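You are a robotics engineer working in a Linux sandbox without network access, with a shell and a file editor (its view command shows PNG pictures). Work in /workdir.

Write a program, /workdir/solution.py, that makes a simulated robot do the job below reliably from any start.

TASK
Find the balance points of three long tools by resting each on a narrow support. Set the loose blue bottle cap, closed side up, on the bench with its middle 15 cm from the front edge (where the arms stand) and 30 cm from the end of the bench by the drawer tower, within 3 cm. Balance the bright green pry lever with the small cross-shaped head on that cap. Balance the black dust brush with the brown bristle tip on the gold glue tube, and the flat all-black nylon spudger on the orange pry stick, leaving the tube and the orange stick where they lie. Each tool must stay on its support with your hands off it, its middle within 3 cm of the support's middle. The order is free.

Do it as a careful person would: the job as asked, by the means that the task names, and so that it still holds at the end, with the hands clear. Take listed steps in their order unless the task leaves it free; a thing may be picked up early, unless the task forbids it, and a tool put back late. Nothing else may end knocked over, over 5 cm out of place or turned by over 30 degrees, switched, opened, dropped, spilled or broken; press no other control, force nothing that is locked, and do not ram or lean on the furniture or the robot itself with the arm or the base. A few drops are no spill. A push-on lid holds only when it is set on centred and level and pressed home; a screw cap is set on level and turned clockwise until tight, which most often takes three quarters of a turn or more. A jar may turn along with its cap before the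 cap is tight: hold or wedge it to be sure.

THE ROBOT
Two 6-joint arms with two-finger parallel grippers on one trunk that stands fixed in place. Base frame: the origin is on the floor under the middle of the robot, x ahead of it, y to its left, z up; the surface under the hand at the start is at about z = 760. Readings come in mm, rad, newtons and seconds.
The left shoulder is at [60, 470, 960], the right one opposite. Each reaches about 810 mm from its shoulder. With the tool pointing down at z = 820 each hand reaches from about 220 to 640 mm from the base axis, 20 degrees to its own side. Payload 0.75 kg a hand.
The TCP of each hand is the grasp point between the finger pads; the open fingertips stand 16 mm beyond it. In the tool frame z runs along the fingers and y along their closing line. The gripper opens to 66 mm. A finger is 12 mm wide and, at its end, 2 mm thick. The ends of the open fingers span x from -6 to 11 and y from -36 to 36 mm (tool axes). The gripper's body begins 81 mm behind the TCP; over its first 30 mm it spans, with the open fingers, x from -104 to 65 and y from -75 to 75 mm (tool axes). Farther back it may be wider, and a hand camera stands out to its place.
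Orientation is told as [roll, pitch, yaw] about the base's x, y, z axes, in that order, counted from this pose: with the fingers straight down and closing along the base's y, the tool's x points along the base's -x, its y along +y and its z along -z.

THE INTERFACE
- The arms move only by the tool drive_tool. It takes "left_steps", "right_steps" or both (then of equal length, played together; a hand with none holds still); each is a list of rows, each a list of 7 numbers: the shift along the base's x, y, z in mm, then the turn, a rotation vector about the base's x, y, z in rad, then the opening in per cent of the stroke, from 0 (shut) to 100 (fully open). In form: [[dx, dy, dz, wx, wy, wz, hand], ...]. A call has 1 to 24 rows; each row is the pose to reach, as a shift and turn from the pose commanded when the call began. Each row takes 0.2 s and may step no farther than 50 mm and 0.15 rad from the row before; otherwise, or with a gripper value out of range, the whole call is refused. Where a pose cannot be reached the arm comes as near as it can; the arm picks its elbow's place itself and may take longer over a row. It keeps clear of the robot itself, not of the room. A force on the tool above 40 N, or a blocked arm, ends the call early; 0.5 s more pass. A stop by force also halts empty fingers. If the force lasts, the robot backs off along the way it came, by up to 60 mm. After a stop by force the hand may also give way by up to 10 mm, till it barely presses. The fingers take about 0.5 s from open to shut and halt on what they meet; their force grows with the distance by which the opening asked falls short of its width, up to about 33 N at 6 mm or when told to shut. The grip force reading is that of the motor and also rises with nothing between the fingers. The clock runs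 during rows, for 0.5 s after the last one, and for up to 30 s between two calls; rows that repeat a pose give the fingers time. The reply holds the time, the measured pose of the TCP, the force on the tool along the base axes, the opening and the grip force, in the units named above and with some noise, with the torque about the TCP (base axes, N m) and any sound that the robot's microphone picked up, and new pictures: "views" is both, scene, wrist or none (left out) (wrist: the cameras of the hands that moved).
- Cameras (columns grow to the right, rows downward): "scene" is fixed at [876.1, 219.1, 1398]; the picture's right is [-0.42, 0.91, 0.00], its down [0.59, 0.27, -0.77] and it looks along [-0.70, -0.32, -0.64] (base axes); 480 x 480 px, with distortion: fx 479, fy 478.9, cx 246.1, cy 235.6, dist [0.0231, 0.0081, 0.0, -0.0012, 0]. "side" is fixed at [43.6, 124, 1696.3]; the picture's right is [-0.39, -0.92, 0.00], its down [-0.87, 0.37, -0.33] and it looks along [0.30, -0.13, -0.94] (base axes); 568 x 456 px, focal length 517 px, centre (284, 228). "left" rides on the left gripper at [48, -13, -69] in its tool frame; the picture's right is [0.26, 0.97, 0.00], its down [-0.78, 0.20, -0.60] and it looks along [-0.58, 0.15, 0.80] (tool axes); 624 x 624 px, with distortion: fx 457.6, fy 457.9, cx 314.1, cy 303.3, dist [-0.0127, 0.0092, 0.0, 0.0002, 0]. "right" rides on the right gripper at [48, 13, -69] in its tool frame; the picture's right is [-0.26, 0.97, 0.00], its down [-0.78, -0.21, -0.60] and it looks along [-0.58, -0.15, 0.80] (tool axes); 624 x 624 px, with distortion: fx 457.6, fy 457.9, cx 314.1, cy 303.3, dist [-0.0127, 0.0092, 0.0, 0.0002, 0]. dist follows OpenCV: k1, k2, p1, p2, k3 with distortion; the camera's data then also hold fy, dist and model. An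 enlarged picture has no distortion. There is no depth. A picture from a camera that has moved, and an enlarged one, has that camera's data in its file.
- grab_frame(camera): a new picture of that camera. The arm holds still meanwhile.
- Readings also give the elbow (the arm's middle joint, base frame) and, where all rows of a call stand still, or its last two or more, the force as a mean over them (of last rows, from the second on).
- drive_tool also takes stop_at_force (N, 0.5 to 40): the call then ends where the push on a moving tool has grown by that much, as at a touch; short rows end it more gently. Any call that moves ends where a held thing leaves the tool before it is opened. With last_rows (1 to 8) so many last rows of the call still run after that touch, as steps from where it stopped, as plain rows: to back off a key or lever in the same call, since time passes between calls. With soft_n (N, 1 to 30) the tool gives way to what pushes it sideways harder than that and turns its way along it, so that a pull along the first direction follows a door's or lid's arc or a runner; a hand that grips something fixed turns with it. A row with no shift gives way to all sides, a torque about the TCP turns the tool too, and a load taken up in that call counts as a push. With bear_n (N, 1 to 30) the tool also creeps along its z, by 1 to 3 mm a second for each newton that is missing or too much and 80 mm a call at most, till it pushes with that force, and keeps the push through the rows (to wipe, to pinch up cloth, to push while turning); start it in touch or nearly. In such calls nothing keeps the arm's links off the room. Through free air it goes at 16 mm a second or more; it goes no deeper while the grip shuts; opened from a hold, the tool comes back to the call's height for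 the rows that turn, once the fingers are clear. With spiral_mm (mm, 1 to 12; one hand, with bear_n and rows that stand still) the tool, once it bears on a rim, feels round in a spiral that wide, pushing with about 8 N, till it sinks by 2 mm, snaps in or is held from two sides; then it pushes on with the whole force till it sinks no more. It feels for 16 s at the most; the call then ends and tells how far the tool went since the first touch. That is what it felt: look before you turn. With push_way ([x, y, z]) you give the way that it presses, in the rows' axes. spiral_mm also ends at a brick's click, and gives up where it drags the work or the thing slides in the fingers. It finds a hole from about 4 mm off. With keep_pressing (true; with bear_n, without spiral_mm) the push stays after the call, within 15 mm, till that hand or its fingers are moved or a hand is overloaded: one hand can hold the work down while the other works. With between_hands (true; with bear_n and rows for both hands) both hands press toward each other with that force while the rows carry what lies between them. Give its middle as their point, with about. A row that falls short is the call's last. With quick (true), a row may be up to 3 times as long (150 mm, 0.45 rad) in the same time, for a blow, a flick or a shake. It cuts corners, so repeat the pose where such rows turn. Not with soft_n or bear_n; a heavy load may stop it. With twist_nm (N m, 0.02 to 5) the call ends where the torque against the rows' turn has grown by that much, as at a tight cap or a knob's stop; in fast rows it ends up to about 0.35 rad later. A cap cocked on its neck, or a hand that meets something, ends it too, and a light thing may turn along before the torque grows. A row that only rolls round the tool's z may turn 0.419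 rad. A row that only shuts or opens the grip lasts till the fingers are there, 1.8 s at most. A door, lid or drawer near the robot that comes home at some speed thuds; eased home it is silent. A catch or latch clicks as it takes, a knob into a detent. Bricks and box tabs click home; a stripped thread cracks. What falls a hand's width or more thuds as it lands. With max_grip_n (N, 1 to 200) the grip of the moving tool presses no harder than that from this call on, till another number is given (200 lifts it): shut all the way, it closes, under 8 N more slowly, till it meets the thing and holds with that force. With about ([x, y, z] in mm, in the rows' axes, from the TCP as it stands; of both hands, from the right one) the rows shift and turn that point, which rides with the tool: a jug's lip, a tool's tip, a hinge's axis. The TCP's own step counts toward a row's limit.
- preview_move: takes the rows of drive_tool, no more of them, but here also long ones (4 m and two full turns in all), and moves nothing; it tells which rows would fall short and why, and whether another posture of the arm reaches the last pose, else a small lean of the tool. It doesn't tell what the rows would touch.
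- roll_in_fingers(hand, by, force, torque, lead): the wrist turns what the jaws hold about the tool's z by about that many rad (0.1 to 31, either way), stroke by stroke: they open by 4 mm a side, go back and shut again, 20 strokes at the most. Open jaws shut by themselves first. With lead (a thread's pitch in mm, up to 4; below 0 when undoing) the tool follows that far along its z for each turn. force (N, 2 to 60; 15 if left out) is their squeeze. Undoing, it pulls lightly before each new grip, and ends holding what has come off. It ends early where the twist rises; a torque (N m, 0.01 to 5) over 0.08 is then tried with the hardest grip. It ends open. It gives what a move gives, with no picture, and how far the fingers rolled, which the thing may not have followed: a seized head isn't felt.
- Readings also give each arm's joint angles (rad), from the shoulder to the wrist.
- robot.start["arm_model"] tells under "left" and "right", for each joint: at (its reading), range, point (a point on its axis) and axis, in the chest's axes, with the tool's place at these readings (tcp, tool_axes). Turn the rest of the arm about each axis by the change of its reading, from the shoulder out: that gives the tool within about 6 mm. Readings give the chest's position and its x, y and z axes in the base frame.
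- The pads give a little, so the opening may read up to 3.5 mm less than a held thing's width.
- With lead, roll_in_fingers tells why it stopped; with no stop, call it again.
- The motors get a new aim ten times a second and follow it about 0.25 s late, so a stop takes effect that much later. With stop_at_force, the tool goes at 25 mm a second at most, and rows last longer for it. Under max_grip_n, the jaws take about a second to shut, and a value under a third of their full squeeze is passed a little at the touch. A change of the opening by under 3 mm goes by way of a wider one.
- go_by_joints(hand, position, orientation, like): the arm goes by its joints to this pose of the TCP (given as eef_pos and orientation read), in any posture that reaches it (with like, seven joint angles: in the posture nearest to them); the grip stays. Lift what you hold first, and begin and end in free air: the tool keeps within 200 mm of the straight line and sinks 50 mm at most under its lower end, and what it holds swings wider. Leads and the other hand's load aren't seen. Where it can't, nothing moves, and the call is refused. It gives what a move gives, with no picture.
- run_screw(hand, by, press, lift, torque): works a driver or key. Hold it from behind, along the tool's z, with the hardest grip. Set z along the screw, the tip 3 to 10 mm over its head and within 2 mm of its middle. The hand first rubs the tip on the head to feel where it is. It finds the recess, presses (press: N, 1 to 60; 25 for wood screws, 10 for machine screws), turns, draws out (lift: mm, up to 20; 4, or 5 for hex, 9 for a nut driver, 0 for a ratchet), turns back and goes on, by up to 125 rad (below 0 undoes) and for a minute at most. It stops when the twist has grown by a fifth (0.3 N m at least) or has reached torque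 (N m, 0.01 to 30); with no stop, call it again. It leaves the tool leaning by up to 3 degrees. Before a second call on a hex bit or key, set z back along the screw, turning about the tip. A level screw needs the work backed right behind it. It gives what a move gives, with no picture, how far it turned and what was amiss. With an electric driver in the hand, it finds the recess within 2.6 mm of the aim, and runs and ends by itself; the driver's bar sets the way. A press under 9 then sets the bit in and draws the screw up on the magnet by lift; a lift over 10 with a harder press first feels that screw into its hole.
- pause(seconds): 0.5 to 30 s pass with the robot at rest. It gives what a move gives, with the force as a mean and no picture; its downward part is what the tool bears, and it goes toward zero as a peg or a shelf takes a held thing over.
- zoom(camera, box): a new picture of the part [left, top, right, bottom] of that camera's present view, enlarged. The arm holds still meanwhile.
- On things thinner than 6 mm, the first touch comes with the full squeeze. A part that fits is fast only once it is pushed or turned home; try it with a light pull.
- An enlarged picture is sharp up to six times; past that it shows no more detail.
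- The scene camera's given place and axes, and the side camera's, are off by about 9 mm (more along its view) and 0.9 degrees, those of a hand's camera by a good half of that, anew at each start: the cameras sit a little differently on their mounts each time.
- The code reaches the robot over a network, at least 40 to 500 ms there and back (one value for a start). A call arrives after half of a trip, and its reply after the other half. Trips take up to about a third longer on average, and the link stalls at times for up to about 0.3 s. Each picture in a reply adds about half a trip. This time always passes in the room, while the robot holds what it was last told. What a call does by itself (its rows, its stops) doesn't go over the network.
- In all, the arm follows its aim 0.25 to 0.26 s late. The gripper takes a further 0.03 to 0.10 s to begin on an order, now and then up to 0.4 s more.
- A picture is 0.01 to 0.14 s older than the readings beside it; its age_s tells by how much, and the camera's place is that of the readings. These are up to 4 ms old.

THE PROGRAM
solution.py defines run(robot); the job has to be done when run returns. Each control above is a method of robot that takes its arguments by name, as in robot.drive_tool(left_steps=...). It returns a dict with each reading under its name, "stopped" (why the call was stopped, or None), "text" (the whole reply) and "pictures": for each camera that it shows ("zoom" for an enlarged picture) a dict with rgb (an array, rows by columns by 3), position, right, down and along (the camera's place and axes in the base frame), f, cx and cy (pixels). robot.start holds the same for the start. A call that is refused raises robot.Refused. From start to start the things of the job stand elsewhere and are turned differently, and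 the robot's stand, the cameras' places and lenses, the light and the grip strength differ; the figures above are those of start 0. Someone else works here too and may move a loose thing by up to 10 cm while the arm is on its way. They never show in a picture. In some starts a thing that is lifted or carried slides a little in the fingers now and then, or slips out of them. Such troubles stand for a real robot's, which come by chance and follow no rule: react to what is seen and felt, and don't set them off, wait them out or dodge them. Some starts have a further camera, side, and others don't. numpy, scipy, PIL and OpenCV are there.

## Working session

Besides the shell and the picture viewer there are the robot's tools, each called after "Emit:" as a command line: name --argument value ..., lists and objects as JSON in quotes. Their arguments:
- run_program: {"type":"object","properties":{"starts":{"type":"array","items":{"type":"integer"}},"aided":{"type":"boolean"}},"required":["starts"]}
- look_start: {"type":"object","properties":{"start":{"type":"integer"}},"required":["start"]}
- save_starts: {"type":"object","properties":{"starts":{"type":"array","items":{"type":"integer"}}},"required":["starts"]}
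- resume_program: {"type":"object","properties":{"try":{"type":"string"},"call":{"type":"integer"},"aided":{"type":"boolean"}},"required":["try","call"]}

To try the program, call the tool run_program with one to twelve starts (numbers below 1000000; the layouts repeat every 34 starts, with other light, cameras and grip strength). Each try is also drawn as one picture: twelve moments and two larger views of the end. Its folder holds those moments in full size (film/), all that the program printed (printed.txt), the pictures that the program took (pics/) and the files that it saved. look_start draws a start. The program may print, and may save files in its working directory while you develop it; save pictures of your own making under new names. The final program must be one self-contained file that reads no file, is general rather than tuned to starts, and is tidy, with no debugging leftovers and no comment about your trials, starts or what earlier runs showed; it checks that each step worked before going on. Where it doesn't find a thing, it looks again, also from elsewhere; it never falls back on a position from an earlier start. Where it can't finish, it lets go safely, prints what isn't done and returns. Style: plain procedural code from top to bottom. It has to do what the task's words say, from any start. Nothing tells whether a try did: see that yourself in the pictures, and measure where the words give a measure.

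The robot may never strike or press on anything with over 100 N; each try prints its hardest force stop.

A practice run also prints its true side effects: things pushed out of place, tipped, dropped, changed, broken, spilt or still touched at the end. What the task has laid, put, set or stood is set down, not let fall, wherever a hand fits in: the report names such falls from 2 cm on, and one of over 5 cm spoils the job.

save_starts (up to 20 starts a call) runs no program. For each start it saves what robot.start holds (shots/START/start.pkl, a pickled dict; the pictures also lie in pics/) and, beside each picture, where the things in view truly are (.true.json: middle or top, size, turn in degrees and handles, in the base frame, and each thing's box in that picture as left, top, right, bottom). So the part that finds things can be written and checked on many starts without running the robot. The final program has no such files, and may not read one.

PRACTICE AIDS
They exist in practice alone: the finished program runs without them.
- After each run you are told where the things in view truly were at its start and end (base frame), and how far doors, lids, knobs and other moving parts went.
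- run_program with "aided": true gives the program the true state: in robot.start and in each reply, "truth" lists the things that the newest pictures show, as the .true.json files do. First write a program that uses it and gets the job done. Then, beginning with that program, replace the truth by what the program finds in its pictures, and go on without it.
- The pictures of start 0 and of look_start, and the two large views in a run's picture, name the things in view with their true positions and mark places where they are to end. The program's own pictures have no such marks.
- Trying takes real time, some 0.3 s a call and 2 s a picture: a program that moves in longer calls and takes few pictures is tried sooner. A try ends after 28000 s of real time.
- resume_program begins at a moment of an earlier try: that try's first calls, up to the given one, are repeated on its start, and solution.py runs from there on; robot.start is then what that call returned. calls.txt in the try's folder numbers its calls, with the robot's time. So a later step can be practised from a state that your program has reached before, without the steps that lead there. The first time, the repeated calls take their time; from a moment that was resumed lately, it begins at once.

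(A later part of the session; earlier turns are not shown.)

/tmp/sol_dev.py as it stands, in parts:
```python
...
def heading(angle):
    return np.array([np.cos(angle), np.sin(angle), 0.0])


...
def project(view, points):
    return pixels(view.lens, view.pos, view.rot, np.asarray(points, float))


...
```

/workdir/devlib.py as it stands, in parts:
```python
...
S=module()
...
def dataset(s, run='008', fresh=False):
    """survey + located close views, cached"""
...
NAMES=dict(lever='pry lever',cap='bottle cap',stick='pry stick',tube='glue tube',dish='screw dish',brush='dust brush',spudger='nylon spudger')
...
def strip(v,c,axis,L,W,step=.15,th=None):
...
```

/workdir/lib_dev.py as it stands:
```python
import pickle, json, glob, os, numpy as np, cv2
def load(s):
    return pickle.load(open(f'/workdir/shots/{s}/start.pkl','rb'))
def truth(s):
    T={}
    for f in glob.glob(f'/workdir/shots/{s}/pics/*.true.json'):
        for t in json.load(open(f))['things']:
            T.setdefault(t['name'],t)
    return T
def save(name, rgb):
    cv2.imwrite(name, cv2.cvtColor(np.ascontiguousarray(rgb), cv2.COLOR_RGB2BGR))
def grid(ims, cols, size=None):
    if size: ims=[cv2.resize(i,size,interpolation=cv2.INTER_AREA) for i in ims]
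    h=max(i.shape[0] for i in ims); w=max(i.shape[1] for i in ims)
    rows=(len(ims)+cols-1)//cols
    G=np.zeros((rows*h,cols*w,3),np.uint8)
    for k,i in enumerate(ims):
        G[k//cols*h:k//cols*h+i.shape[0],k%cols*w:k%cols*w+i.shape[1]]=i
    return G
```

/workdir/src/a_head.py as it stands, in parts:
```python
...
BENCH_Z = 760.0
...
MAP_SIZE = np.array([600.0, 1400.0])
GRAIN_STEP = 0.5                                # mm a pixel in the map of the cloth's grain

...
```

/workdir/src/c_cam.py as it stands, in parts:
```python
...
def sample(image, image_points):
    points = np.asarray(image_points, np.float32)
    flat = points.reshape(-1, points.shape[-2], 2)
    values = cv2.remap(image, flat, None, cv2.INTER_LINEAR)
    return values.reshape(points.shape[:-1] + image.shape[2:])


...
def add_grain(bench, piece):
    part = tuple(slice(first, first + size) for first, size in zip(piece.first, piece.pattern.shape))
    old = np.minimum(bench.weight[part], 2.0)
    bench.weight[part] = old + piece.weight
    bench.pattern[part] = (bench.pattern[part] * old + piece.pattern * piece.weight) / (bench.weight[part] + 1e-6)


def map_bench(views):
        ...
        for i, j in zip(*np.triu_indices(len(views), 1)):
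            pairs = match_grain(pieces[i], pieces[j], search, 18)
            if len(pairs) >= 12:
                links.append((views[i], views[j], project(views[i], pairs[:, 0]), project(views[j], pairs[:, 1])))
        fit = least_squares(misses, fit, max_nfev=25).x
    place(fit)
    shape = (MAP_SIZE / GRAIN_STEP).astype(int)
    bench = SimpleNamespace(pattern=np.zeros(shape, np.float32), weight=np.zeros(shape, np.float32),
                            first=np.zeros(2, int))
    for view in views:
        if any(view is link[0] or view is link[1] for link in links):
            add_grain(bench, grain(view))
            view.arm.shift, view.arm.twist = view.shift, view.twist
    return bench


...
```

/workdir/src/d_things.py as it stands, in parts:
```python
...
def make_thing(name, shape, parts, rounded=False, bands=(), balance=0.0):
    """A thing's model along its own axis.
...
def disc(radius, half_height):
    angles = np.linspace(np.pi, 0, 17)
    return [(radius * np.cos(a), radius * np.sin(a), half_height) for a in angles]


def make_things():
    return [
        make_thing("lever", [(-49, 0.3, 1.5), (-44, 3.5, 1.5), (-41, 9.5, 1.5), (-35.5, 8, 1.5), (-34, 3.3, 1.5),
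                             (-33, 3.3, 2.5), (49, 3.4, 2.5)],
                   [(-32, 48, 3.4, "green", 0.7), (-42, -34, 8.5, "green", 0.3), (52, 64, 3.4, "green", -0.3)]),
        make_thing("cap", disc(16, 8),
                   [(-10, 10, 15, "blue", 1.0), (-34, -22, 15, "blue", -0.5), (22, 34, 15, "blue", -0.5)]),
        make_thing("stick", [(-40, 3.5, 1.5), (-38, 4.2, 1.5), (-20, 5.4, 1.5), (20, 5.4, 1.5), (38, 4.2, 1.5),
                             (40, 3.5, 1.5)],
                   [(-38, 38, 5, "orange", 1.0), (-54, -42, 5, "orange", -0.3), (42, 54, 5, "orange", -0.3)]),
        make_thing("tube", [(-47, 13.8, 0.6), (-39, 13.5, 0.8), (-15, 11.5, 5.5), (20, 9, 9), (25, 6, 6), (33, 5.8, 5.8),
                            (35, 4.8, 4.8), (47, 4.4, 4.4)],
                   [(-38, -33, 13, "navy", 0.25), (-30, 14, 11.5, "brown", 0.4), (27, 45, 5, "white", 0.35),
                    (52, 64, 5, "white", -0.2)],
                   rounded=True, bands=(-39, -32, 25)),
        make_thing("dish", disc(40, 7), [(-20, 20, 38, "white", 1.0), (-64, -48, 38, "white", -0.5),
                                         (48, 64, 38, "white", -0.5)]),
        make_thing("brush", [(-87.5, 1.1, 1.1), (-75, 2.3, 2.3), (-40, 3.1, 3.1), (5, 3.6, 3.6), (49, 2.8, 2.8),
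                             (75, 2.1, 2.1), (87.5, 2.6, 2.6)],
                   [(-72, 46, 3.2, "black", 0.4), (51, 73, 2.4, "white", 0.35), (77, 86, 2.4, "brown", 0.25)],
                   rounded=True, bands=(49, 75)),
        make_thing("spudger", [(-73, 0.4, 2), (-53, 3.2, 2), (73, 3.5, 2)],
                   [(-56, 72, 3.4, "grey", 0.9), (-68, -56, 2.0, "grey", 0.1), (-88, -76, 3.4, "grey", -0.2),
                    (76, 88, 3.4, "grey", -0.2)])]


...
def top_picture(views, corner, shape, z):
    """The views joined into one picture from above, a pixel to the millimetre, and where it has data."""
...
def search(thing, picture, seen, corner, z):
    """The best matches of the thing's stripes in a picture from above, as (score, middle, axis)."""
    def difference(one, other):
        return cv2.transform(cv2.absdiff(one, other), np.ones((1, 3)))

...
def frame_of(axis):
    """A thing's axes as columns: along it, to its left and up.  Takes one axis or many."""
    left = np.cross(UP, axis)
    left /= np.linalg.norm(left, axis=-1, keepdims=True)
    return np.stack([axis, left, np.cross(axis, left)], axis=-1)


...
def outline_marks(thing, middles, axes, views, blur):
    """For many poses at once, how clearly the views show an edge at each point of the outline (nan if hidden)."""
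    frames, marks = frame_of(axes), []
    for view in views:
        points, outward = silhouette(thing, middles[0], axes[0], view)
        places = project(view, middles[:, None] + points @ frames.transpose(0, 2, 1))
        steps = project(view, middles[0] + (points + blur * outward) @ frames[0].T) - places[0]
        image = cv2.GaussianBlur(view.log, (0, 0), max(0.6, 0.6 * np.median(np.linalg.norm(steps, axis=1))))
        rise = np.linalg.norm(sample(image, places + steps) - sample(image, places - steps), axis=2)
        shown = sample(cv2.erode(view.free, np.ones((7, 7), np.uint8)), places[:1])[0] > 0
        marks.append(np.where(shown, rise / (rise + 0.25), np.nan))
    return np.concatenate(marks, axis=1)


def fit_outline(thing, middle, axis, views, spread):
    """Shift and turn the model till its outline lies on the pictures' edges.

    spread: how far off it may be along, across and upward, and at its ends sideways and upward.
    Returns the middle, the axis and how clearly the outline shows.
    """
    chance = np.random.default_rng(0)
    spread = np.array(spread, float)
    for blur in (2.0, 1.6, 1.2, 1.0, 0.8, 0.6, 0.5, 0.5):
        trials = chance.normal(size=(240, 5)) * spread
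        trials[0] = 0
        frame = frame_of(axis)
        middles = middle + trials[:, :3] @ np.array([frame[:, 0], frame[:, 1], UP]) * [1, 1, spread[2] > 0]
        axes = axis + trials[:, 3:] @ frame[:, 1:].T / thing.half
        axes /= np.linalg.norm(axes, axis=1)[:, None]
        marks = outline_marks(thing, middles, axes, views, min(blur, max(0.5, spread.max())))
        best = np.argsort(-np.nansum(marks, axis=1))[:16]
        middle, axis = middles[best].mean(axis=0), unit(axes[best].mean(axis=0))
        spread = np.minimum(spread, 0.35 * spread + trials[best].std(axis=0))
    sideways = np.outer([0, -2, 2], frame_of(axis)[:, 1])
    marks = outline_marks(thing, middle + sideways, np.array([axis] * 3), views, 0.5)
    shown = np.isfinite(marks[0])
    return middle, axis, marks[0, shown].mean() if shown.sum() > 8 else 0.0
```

View /workdir/v/a.png

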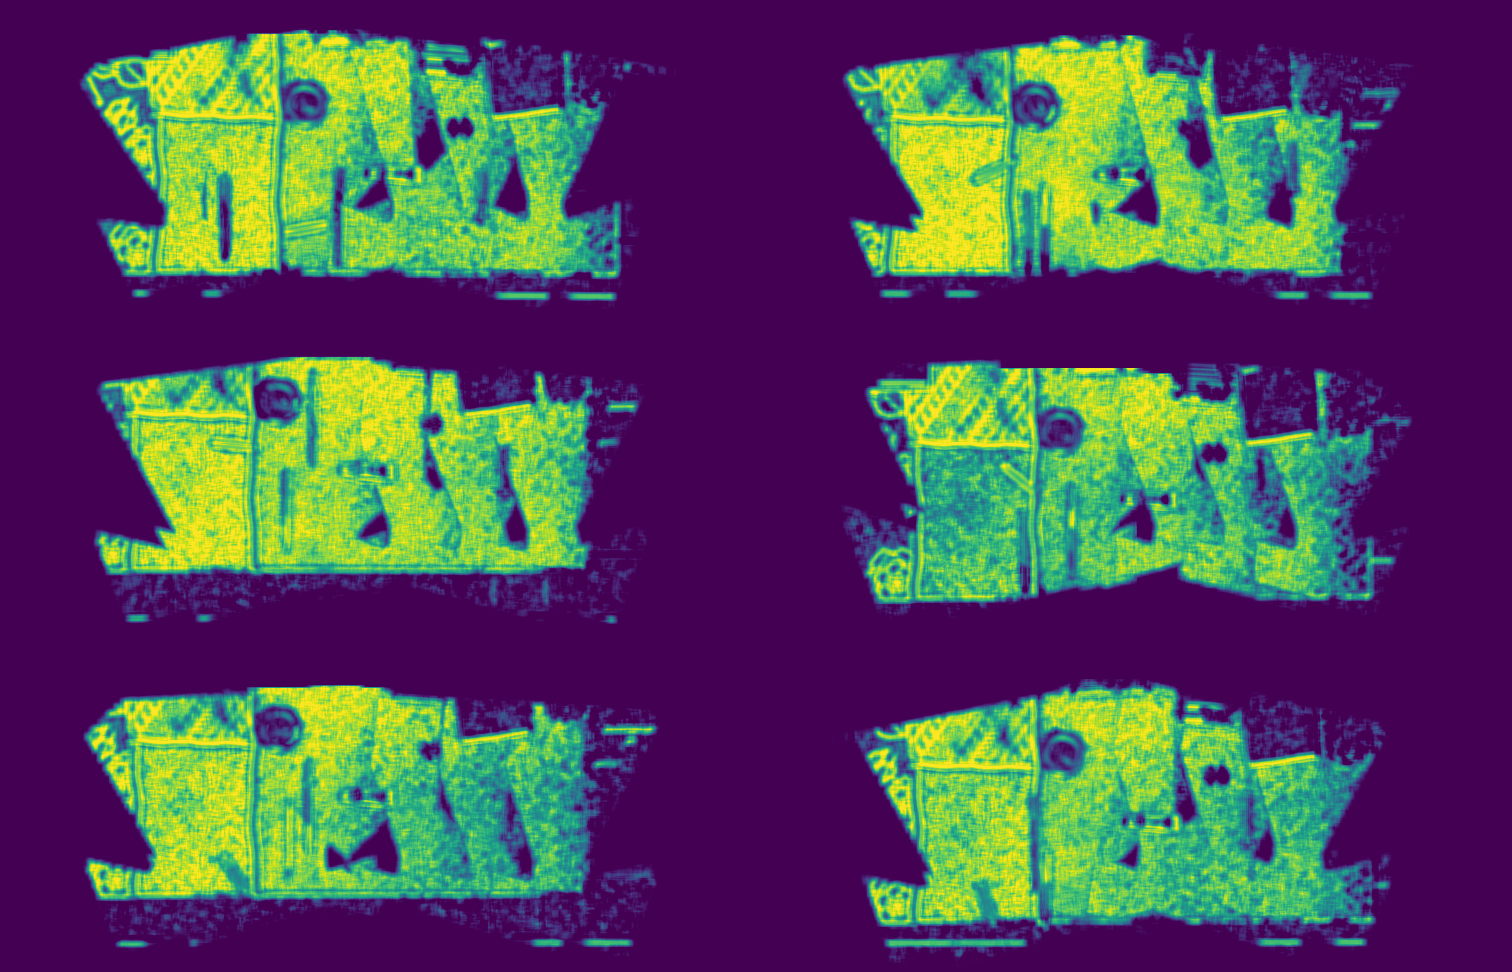

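```bash
cd /workdir && python - <<'EOF'
p='/workdir/src/a_head.py'; s=open(p).read()
s=s.replace('''GRAIN_STEP = 0.5 ''','''TONES = np.array([[0.5, 0.6, 0.5], [2, -2, 0], [0, -2, 2]], np.float32)    # hue counts more than shade
GRAIN_STEP = 0.5 ''')
open(p,'w').write(s)
p='/workdir/src/c_cam.py'; s=open(p).read()
s=s.replace('''    old = np.minimum(bench.weight[part], 2.0)
''','''    old = np.minimum(bench.weight[part], 2.0)
    bench.bare[part] |= cv2.blur(piece.pattern * bench.pattern[part], (25, 25)) > 0.3
''').replace('''                            first=np.zeros(2, int))''','''                            bare=np.zeros(shape, bool), first=np.zeros(2, int))''')
open(p,'w').write(s)
p='/workdir/src/d_things.py'; s=open(p).read()
s=s.replace('''        return cv2.transform(cv2.absdiff(one, other), np.ones((1, 3)))''','''        return np.sqrt(cv2.transform(cv2.transform(one - other, TONES) ** 2, np.ones((1, 3))))''')
s=s.replace("rise = np.linalg.norm(sample(image, places + steps) - sample(image, places - steps), axis=2)","rise = np.linalg.norm((sample(image, places + steps) - sample(image, places - steps)) @ TONES.T, axis=2)")
s=s.replace('''        make_thing("dish", disc(40, 7), [(-20, 20, 38, "white", 1.0), (-64, -48, 38, "white", -0.5),
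                                         (48, 64, 38, "white", -0.5)]),
''','')
s=s.replace('''    sideways = np.outer([0, -2, 2], frame_of(axis)[:, 1])
    marks = outline_marks(thing, middle + sideways, np.array([axis] * 3), views, 0.5)
    shown = np.isfinite(marks[0])
    return middle, axis, marks[0, shown].mean() if shown.sum() > 8 else 0.0
''','''    marks = outline_marks(thing, middle[None], axis[None], views, 0.5)
    return middle, axis, np.nanmean(marks) if np.isfinite(marks).sum() > 8 else 0.0


def fit_raised(thing, middle, axis, views):
    """From the pose that the first view alone gives, find the heights of the ends that suit the others."""
    ends = middle + np.outer([-thing.half, thing.half], axis)
    rays = (ends - views[0].pos) / (ends - views[0].pos)[:, 2:]
    heights = BENCH_Z + thing.rest + np.mgrid[-2:36:1.5, -2:36:1.5].reshape(2, -1).T
    ends = ends + rays * (heights - ends[:, 2])[..., None]
    middles, axes = ends.mean(axis=1), ends[:, 1] - ends[:, 0]
    axes /= np.linalg.norm(axes, axis=1)[:, None]
    best = np.nansum(outline_marks(thing, middles, axes, views, 1.0), axis=1).argmax()
    return fit_outline(thing, middles[best], axes[best], views, (2, 0.7, 1.5, 0.7, 1.5))
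''')
open(p,'w').write(s)
EOF
rm /tmp/ds_* /tmp/sv*.pkl
cat > t15.py <<'EOF'
from devlib import *
import sys
ims={}
for s in (23,0,31,10):
    arms,V,bench,T=dataset(s)
    for th in S.make_things():
        name=NAMES[th.name]; vs=[v for v in V if v.tag==name]; c=np.array(T[name]['centre']); z=760+th.rest
        t=time.time(); res=[]
        corner=c[:2]-130
        pic,seen=S.top_picture(vs,corner,(260,260),z)
        M=[m for m in S.search(th,pic,seen,corner,z) if np.linalg.norm(m[1]-c)<15]
        sc,m,a=M[0]
        fits=[S.fit_outline(th,m,a*k,vs,(3,2,0,3,0)) for k in (1,-1)]
        m,a,q=max(fits,key=lambda f:f[2])
        one=[S.fit_outline(th,m,a,[v],(2,1,0,1,0)) for v in vs]
        m3,a3,q3=S.fit_raised(th,one[0][0],one[0][1],vs)
        F=S.frame_of(a)
        print(s,th.name,'%.2f'%sc,'q %.2f/%.2f'%(fits[0][2],fits[1][2]),(m-c)[:2].round(1),'%.1f'%np.degrees(np.arctan2(a[1],a[0])),'views',((one[1][0]-one[0][0])@F)[:2].round(1),'3d',((m3-m)@F).round(1),'tilt %.1f'%(a3[2]*th.half),'%.1fs'%(time.time()-t))
        for v in vs: ims.setdefault(th.name,[]).append(strip(v,m,a,th.half+8,th.shape[:,1].max()+5,.14,th))
for n,l in ims.items(): save(f'v/fit_{n}.png',grid(l,{'cap':4,'tube':2,'lever':2,'stick':2}.get(n,1)))
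save('v/a.png',np.vstack([cv2.copyMakeBorder(i,0,0,0,1700-i.shape[1],0) for i in [grid(ims['tube'],2),grid(ims['cap'][:4],4)]]))
save('v/b.png',grid(ims['spudger']+ims['brush'][:4],1))
EOF
python t15.py | grep -v True
```

```text
23 lever 0.97 q 0.81/0.65 [ 2.2 -1.5] -0.3 views [-0.   0.1] 3d [-0.   0.   0.2] tilt -0.4 0.4s
23 cap 0.98 q 0.68/0.68 [ 4.  -2.1] 155.9 views [-0.1  0.2] 3d [ 0.2 -0.   0.8] tilt -0.2 0.3s
23 stick 0.94 q 0.73/0.73 [4.7 2. ] -79.1 views [-0.8  0.1] 3d [ 0.   0.2 -0.9] tilt 0.2 0.3s
23 tube 0.81 q 0.63/0.41 [3.9 8.2] 87.6 views [-3.2  0.3] 3d [-1.1 -0.1 -0.5] tilt 7.1 0.4s
23 brush 0.95 q 0.66/0.62 [4.4 1.2] -0.3 views [ 0.  -0.6] 3d [-1.  -0.1  1.6] tilt 0.3 0.5s
23 spudger 0.99 q 0.74/0.65 [7.2 3.1] -0.4 views [-0.3 -1.3] 3d [-1.1  0.2  2.6] tilt -0.4 0.4s
0 lever 1.00 q 0.83/0.67 [ 0.7 -0.8] -0.1 views [-0.   0.2] 3d [ 0.2 -0.  -0.3] tilt -1.4 0.3s
0 cap 0.98 q 0.70/0.70 [ 1.4 -1.7] 90.1 views [-0.3 -0. ] 3d [-0.1 -0.1 -0.6] tilt -0.0 0.3s
0 stick 0.98 q 0.86/0.86 [ 3.1 -3. ] 114.3 views [-0.3  0.1] 3d [-0.  -0.2 -0.7] tilt 0.6 0.3s
0 tube 0.82 q 0.63/0.39 [ 1.7 -0.2] 88.2 views [2.5 0.6] 3d [-0.5 -1.  -3.8] tilt 3.4 0.4s
0 brush 0.93 q 0.73/0.69 [ 2.3 -2. ] -0.2 views [-0.2 -0.2] 3d [-0.1 -0.   0.4] tilt -0.2 0.5s
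0 spudger 0.40 q 0.56/0.49 [ 3.6 -2.1] -0.4 views [ 0.1 -1.3] 3d [-1.1 -0.7  3. ] tilt -1.3 0.4s
31 lever 0.97 q 0.83/0.67 [ 2.6 -1.1] -0.0 views [0.  0.1] 3d [ 0.1 -0.  -0.1] tilt -0.9 0.4s
31 cap 0.97 q 0.71/0.71 [ 3.7 -0.8] 177.0 views [-0.2  0.3] 3d [ 0.2 -0.   0.3] tilt -0.8 0.3s
31 stick 0.98 q 0.85/0.85 [4.2 0.2] 84.3 views [ 0.2 -0.1] 3d [ 0.1 -0.5 -1.9] tilt 0.7 0.3s
31 tube 0.78 q 0.67/0.40 [3.1 8.1] 88.0 views [-3.8  0.3] 3d [-0.  -1.9 -4.9] tilt 0.6 0.4s
31 brush 0.86 q 0.66/0.62 [ 3.4 -0.5] -0.0 views [ 0.6 -0.4] 3d [-0.6  0.2  1.3] tilt -0.3 0.5s
31 spudger 0.81 q 0.49/0.44 [ 4.2 -0.9] 0.2 views [ 0.4 -1.3] 3d [-1.   0.4  2.8] tilt -0.9 0.4s
10 lever 0.99 q 0.83/0.66 [1.  1.7] 0.3 views [0.  0.2] 3d [ 0.2 -0.  -0.4] tilt -1.4 0.3s
10 cap 0.98 q 0.69/0.70 [0.9 1.4] 163.7 views [-0.2  0.4] 3d [ 0.1 -0.1  0.3] tilt -0.8 0.3s
10 stick 0.84 q 0.84/0.84 [ 0.4 -0.4] -129.6 views [-0.1  0.2] 3d [-0.4 -0.   0.2] tilt 1.5 0.3s
10 tube 0.77 q 0.57/0.42 [0.7 5.6] 88.4 views [-3.7  0.3] 3d [3.4 1.9 6.7] tilt 1.1 0.4s
10 brush 0.95 q 0.66/0.61 [0.4 0. ] 0.1 views [0.5 2.5] 3d [ 1.9 -2.4 -3.1] tilt -0.2 0.5s
10 spudger 1.00 q 0.74/0.64 [ 1.  -0.5] 0.3 views [-0.4 -1.2] 3d [-0.2  0.1  2. ] tilt -0.5 0.4s
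```

View /workdir/v/a.png

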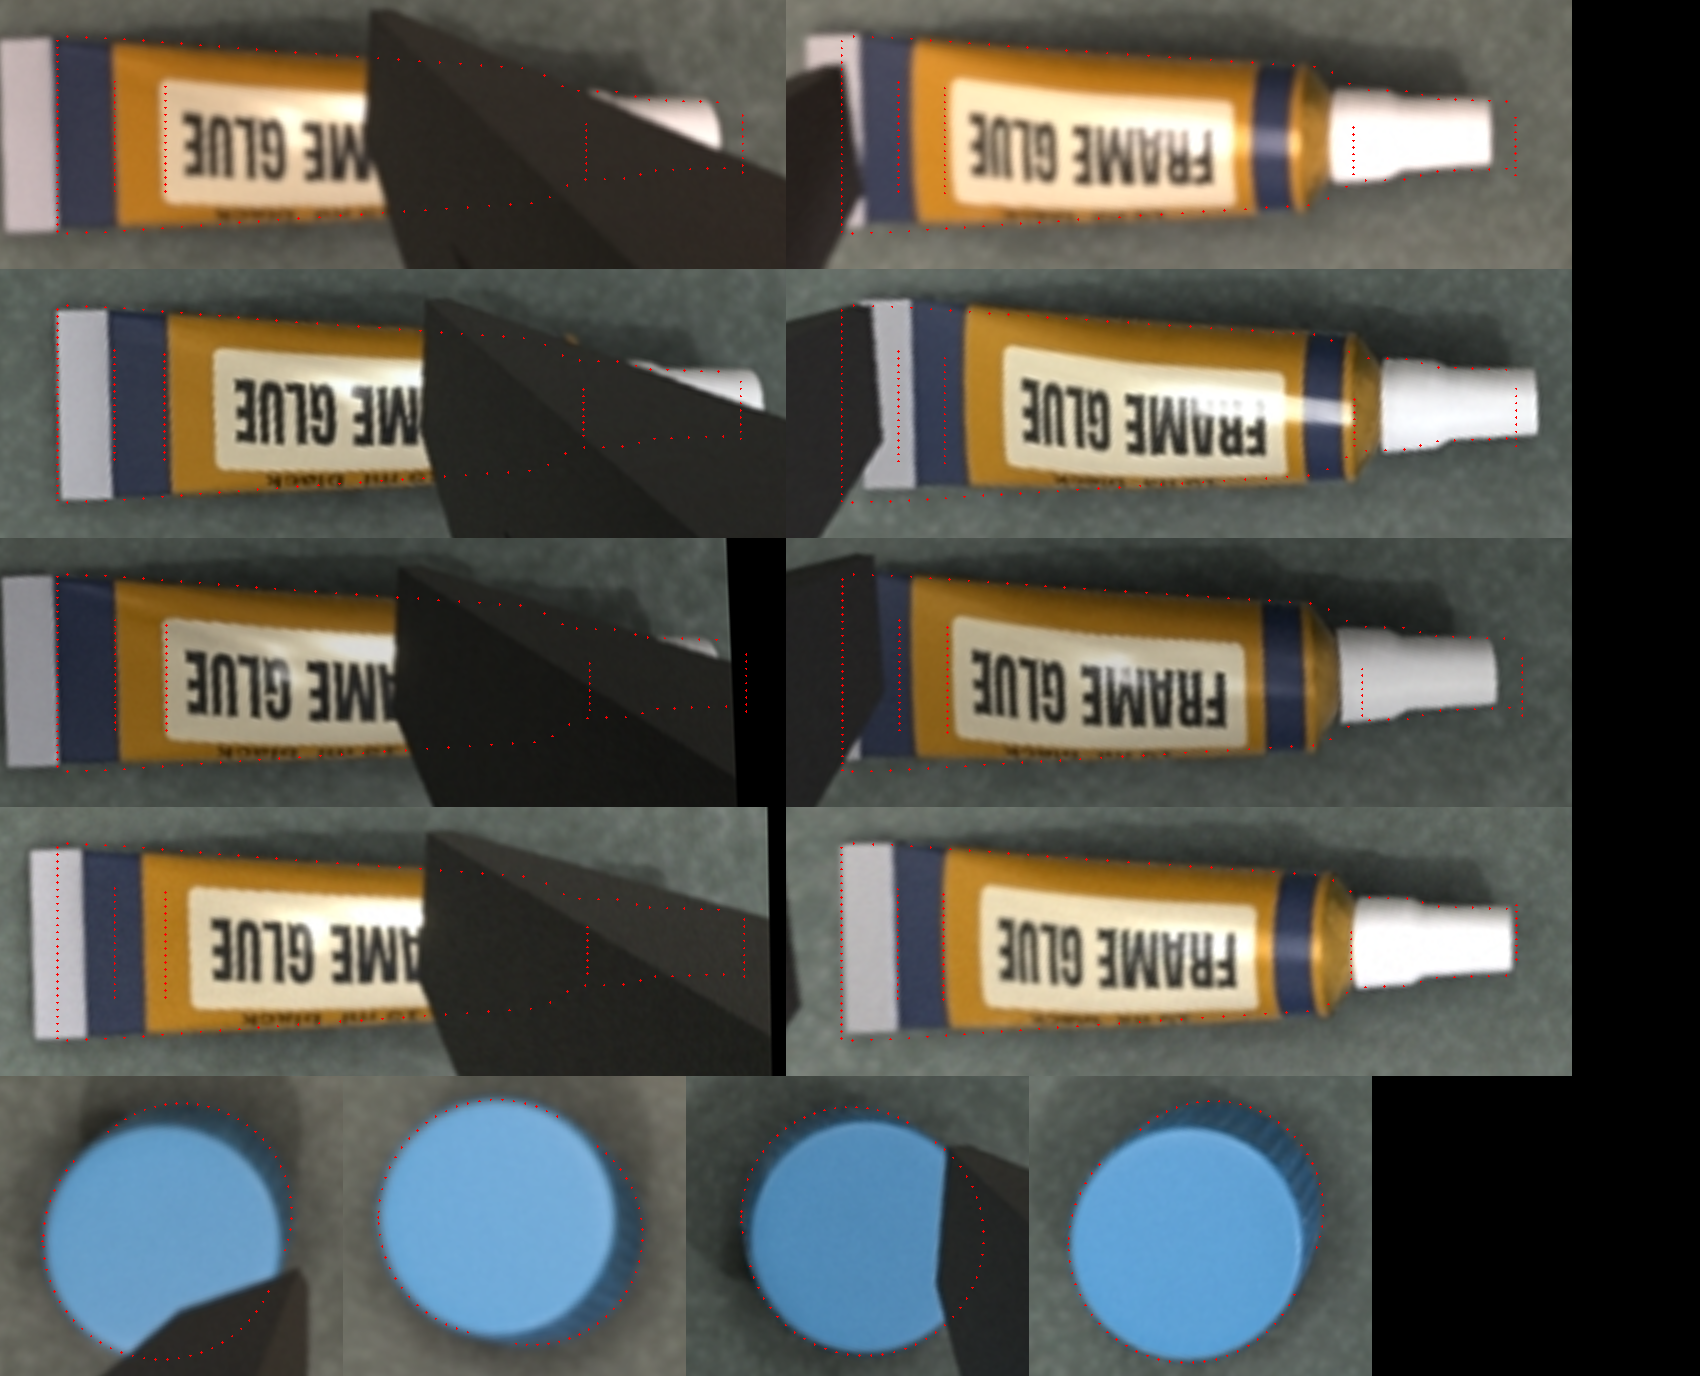

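View /workdir/v/b.png

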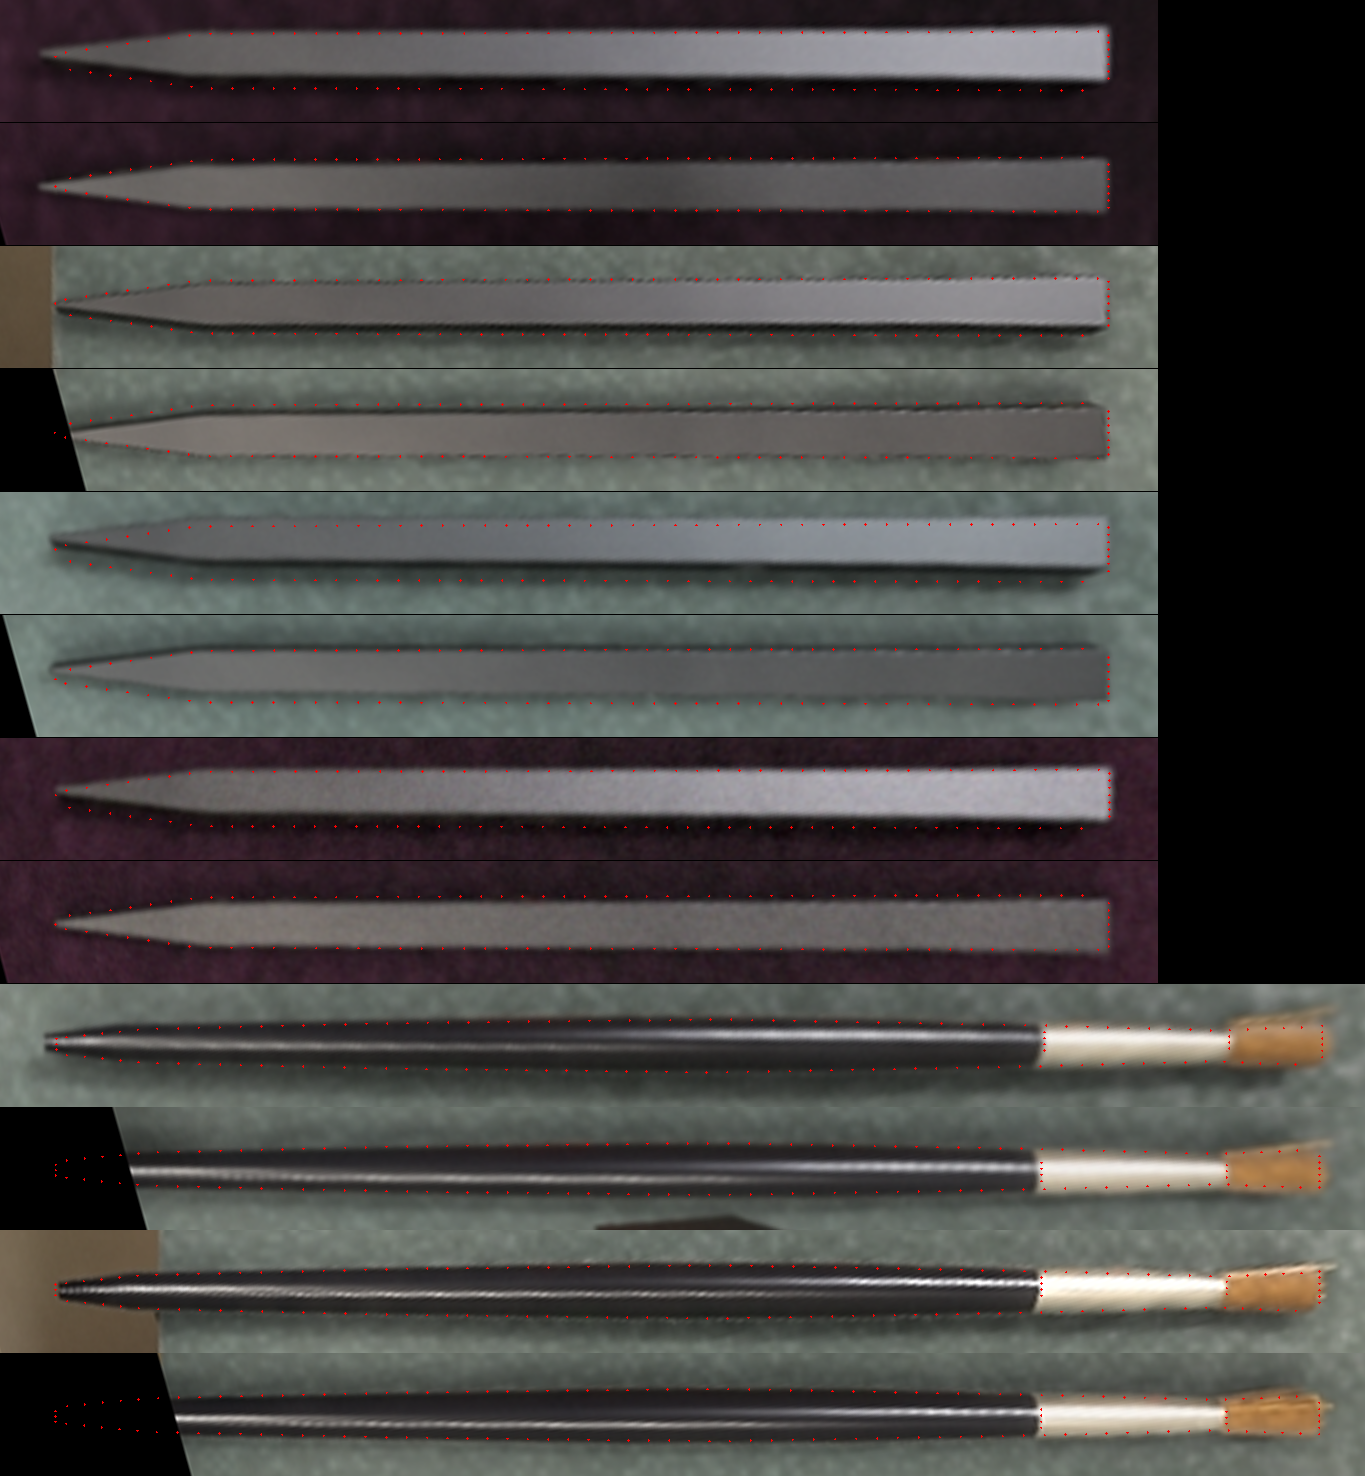

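```bash
cd /workdir && cat > t16.py <<'EOF'
from devlib import *
for s in (10,31,0,23):
    arms,V,bench,T=dataset(s)
    c=np.array(T['glue tube']['centre']); 
    th=[t for t in S.make_things() if t.name=='tube'][0]
    v2=[v for v in V if v.tag=='glue tube'][1]
    m,a,q=S.fit_outline(th,c+[2,3,0],S.heading(np.radians(88)),[v2],(2,2,0,1,0))
    F=S.frame_of(a)
    vs=[v for v in V if np.linalg.norm((v.pos-m)[:2])<0.8*(v.pos[2]-760) and v.pos[2]>900]
    out=[]
    for s0 in (-46,-39,-32,-26,-18,-10,-2,6,12,19,25,46):
        g=np.mgrid[-3:3.1:.3,-3:3.1:.3].transpose(1,2,0); best=[]
        zs=np.arange(757,785,.5)
        for z in zs:
            P=np.r_[m[:2],z]+(s0+g[...,:1])*F[:,0]+g[...,1:]*F[:,1]
            ims=[]
            for v in vs:
                p=S.project(v,P)
                if S.sample(v.free,p).min()>0:
                    im=S.sample(cv2.GaussianBlur(v.log,(0,0),.5 if v.tag=='survey' else 1.),p); im=im-im.mean((0,1)); ims.append(im.ravel()/np.linalg.norm(im))
            ims=np.array(ims); C=ims@ims.T if len(ims)>1 else np.ones((1,1)); n=len(C); best.append((C.sum()-n)/max(n*n-n,1))
        out.append('%d:%.1f(%.2f)'%(s0,zs[np.argmax(best)]-760,max(best)))
    print(s,(m-c).round(1),len(vs),' '.join(out))
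EOF
python t16.py
```

```text
10 [0.4 5.5 0. ] 10 -46:2.0(0.99) -39:3.0(0.36) -32:6.5(0.89) -26:8.5(0.94) -18:11.5(0.86) -10:14.0(0.85) -2:15.5(0.78) 6:16.5(0.99) 12:17.5(0.93) 19:19.5(0.87) 25:15.5(0.99) 46:11.5(0.96)
31 [2.7 4.1 0. ] 10 -46:2.0(0.99) -39:2.0(0.44) -32:6.5(0.86) -26:8.5(0.94) -18:11.5(0.81) -10:14.0(0.85) -2:15.5(0.84) 6:1.0(0.94) 12:17.0(0.97) 19:18.5(0.94) 25:16.0(0.97) 46:12.5(0.98)
0 [1.2 2.3 0. ] 9 -46:2.0(0.96) -39:17.0(0.94) -32:6.0(0.97) -26:8.5(0.97) -18:11.5(0.89) -10:14.0(0.88) -2:15.5(0.83) 6:16.5(0.80) 12:17.0(0.87) 19:18.5(0.80) 25:16.0(0.94) 46:12.5(0.97)
23 [3.6 4.7 0. ] 11 -46:2.0(1.00) -39:6.0(0.90) -32:6.5(0.94) -26:9.0(0.94) -18:12.0(0.74) -10:14.5(0.84) -2:15.5(0.84) 6:16.5(0.91) 12:17.0(0.93) 19:19.0(0.92) 25:15.0(0.99) 46:12.5(0.97)
```

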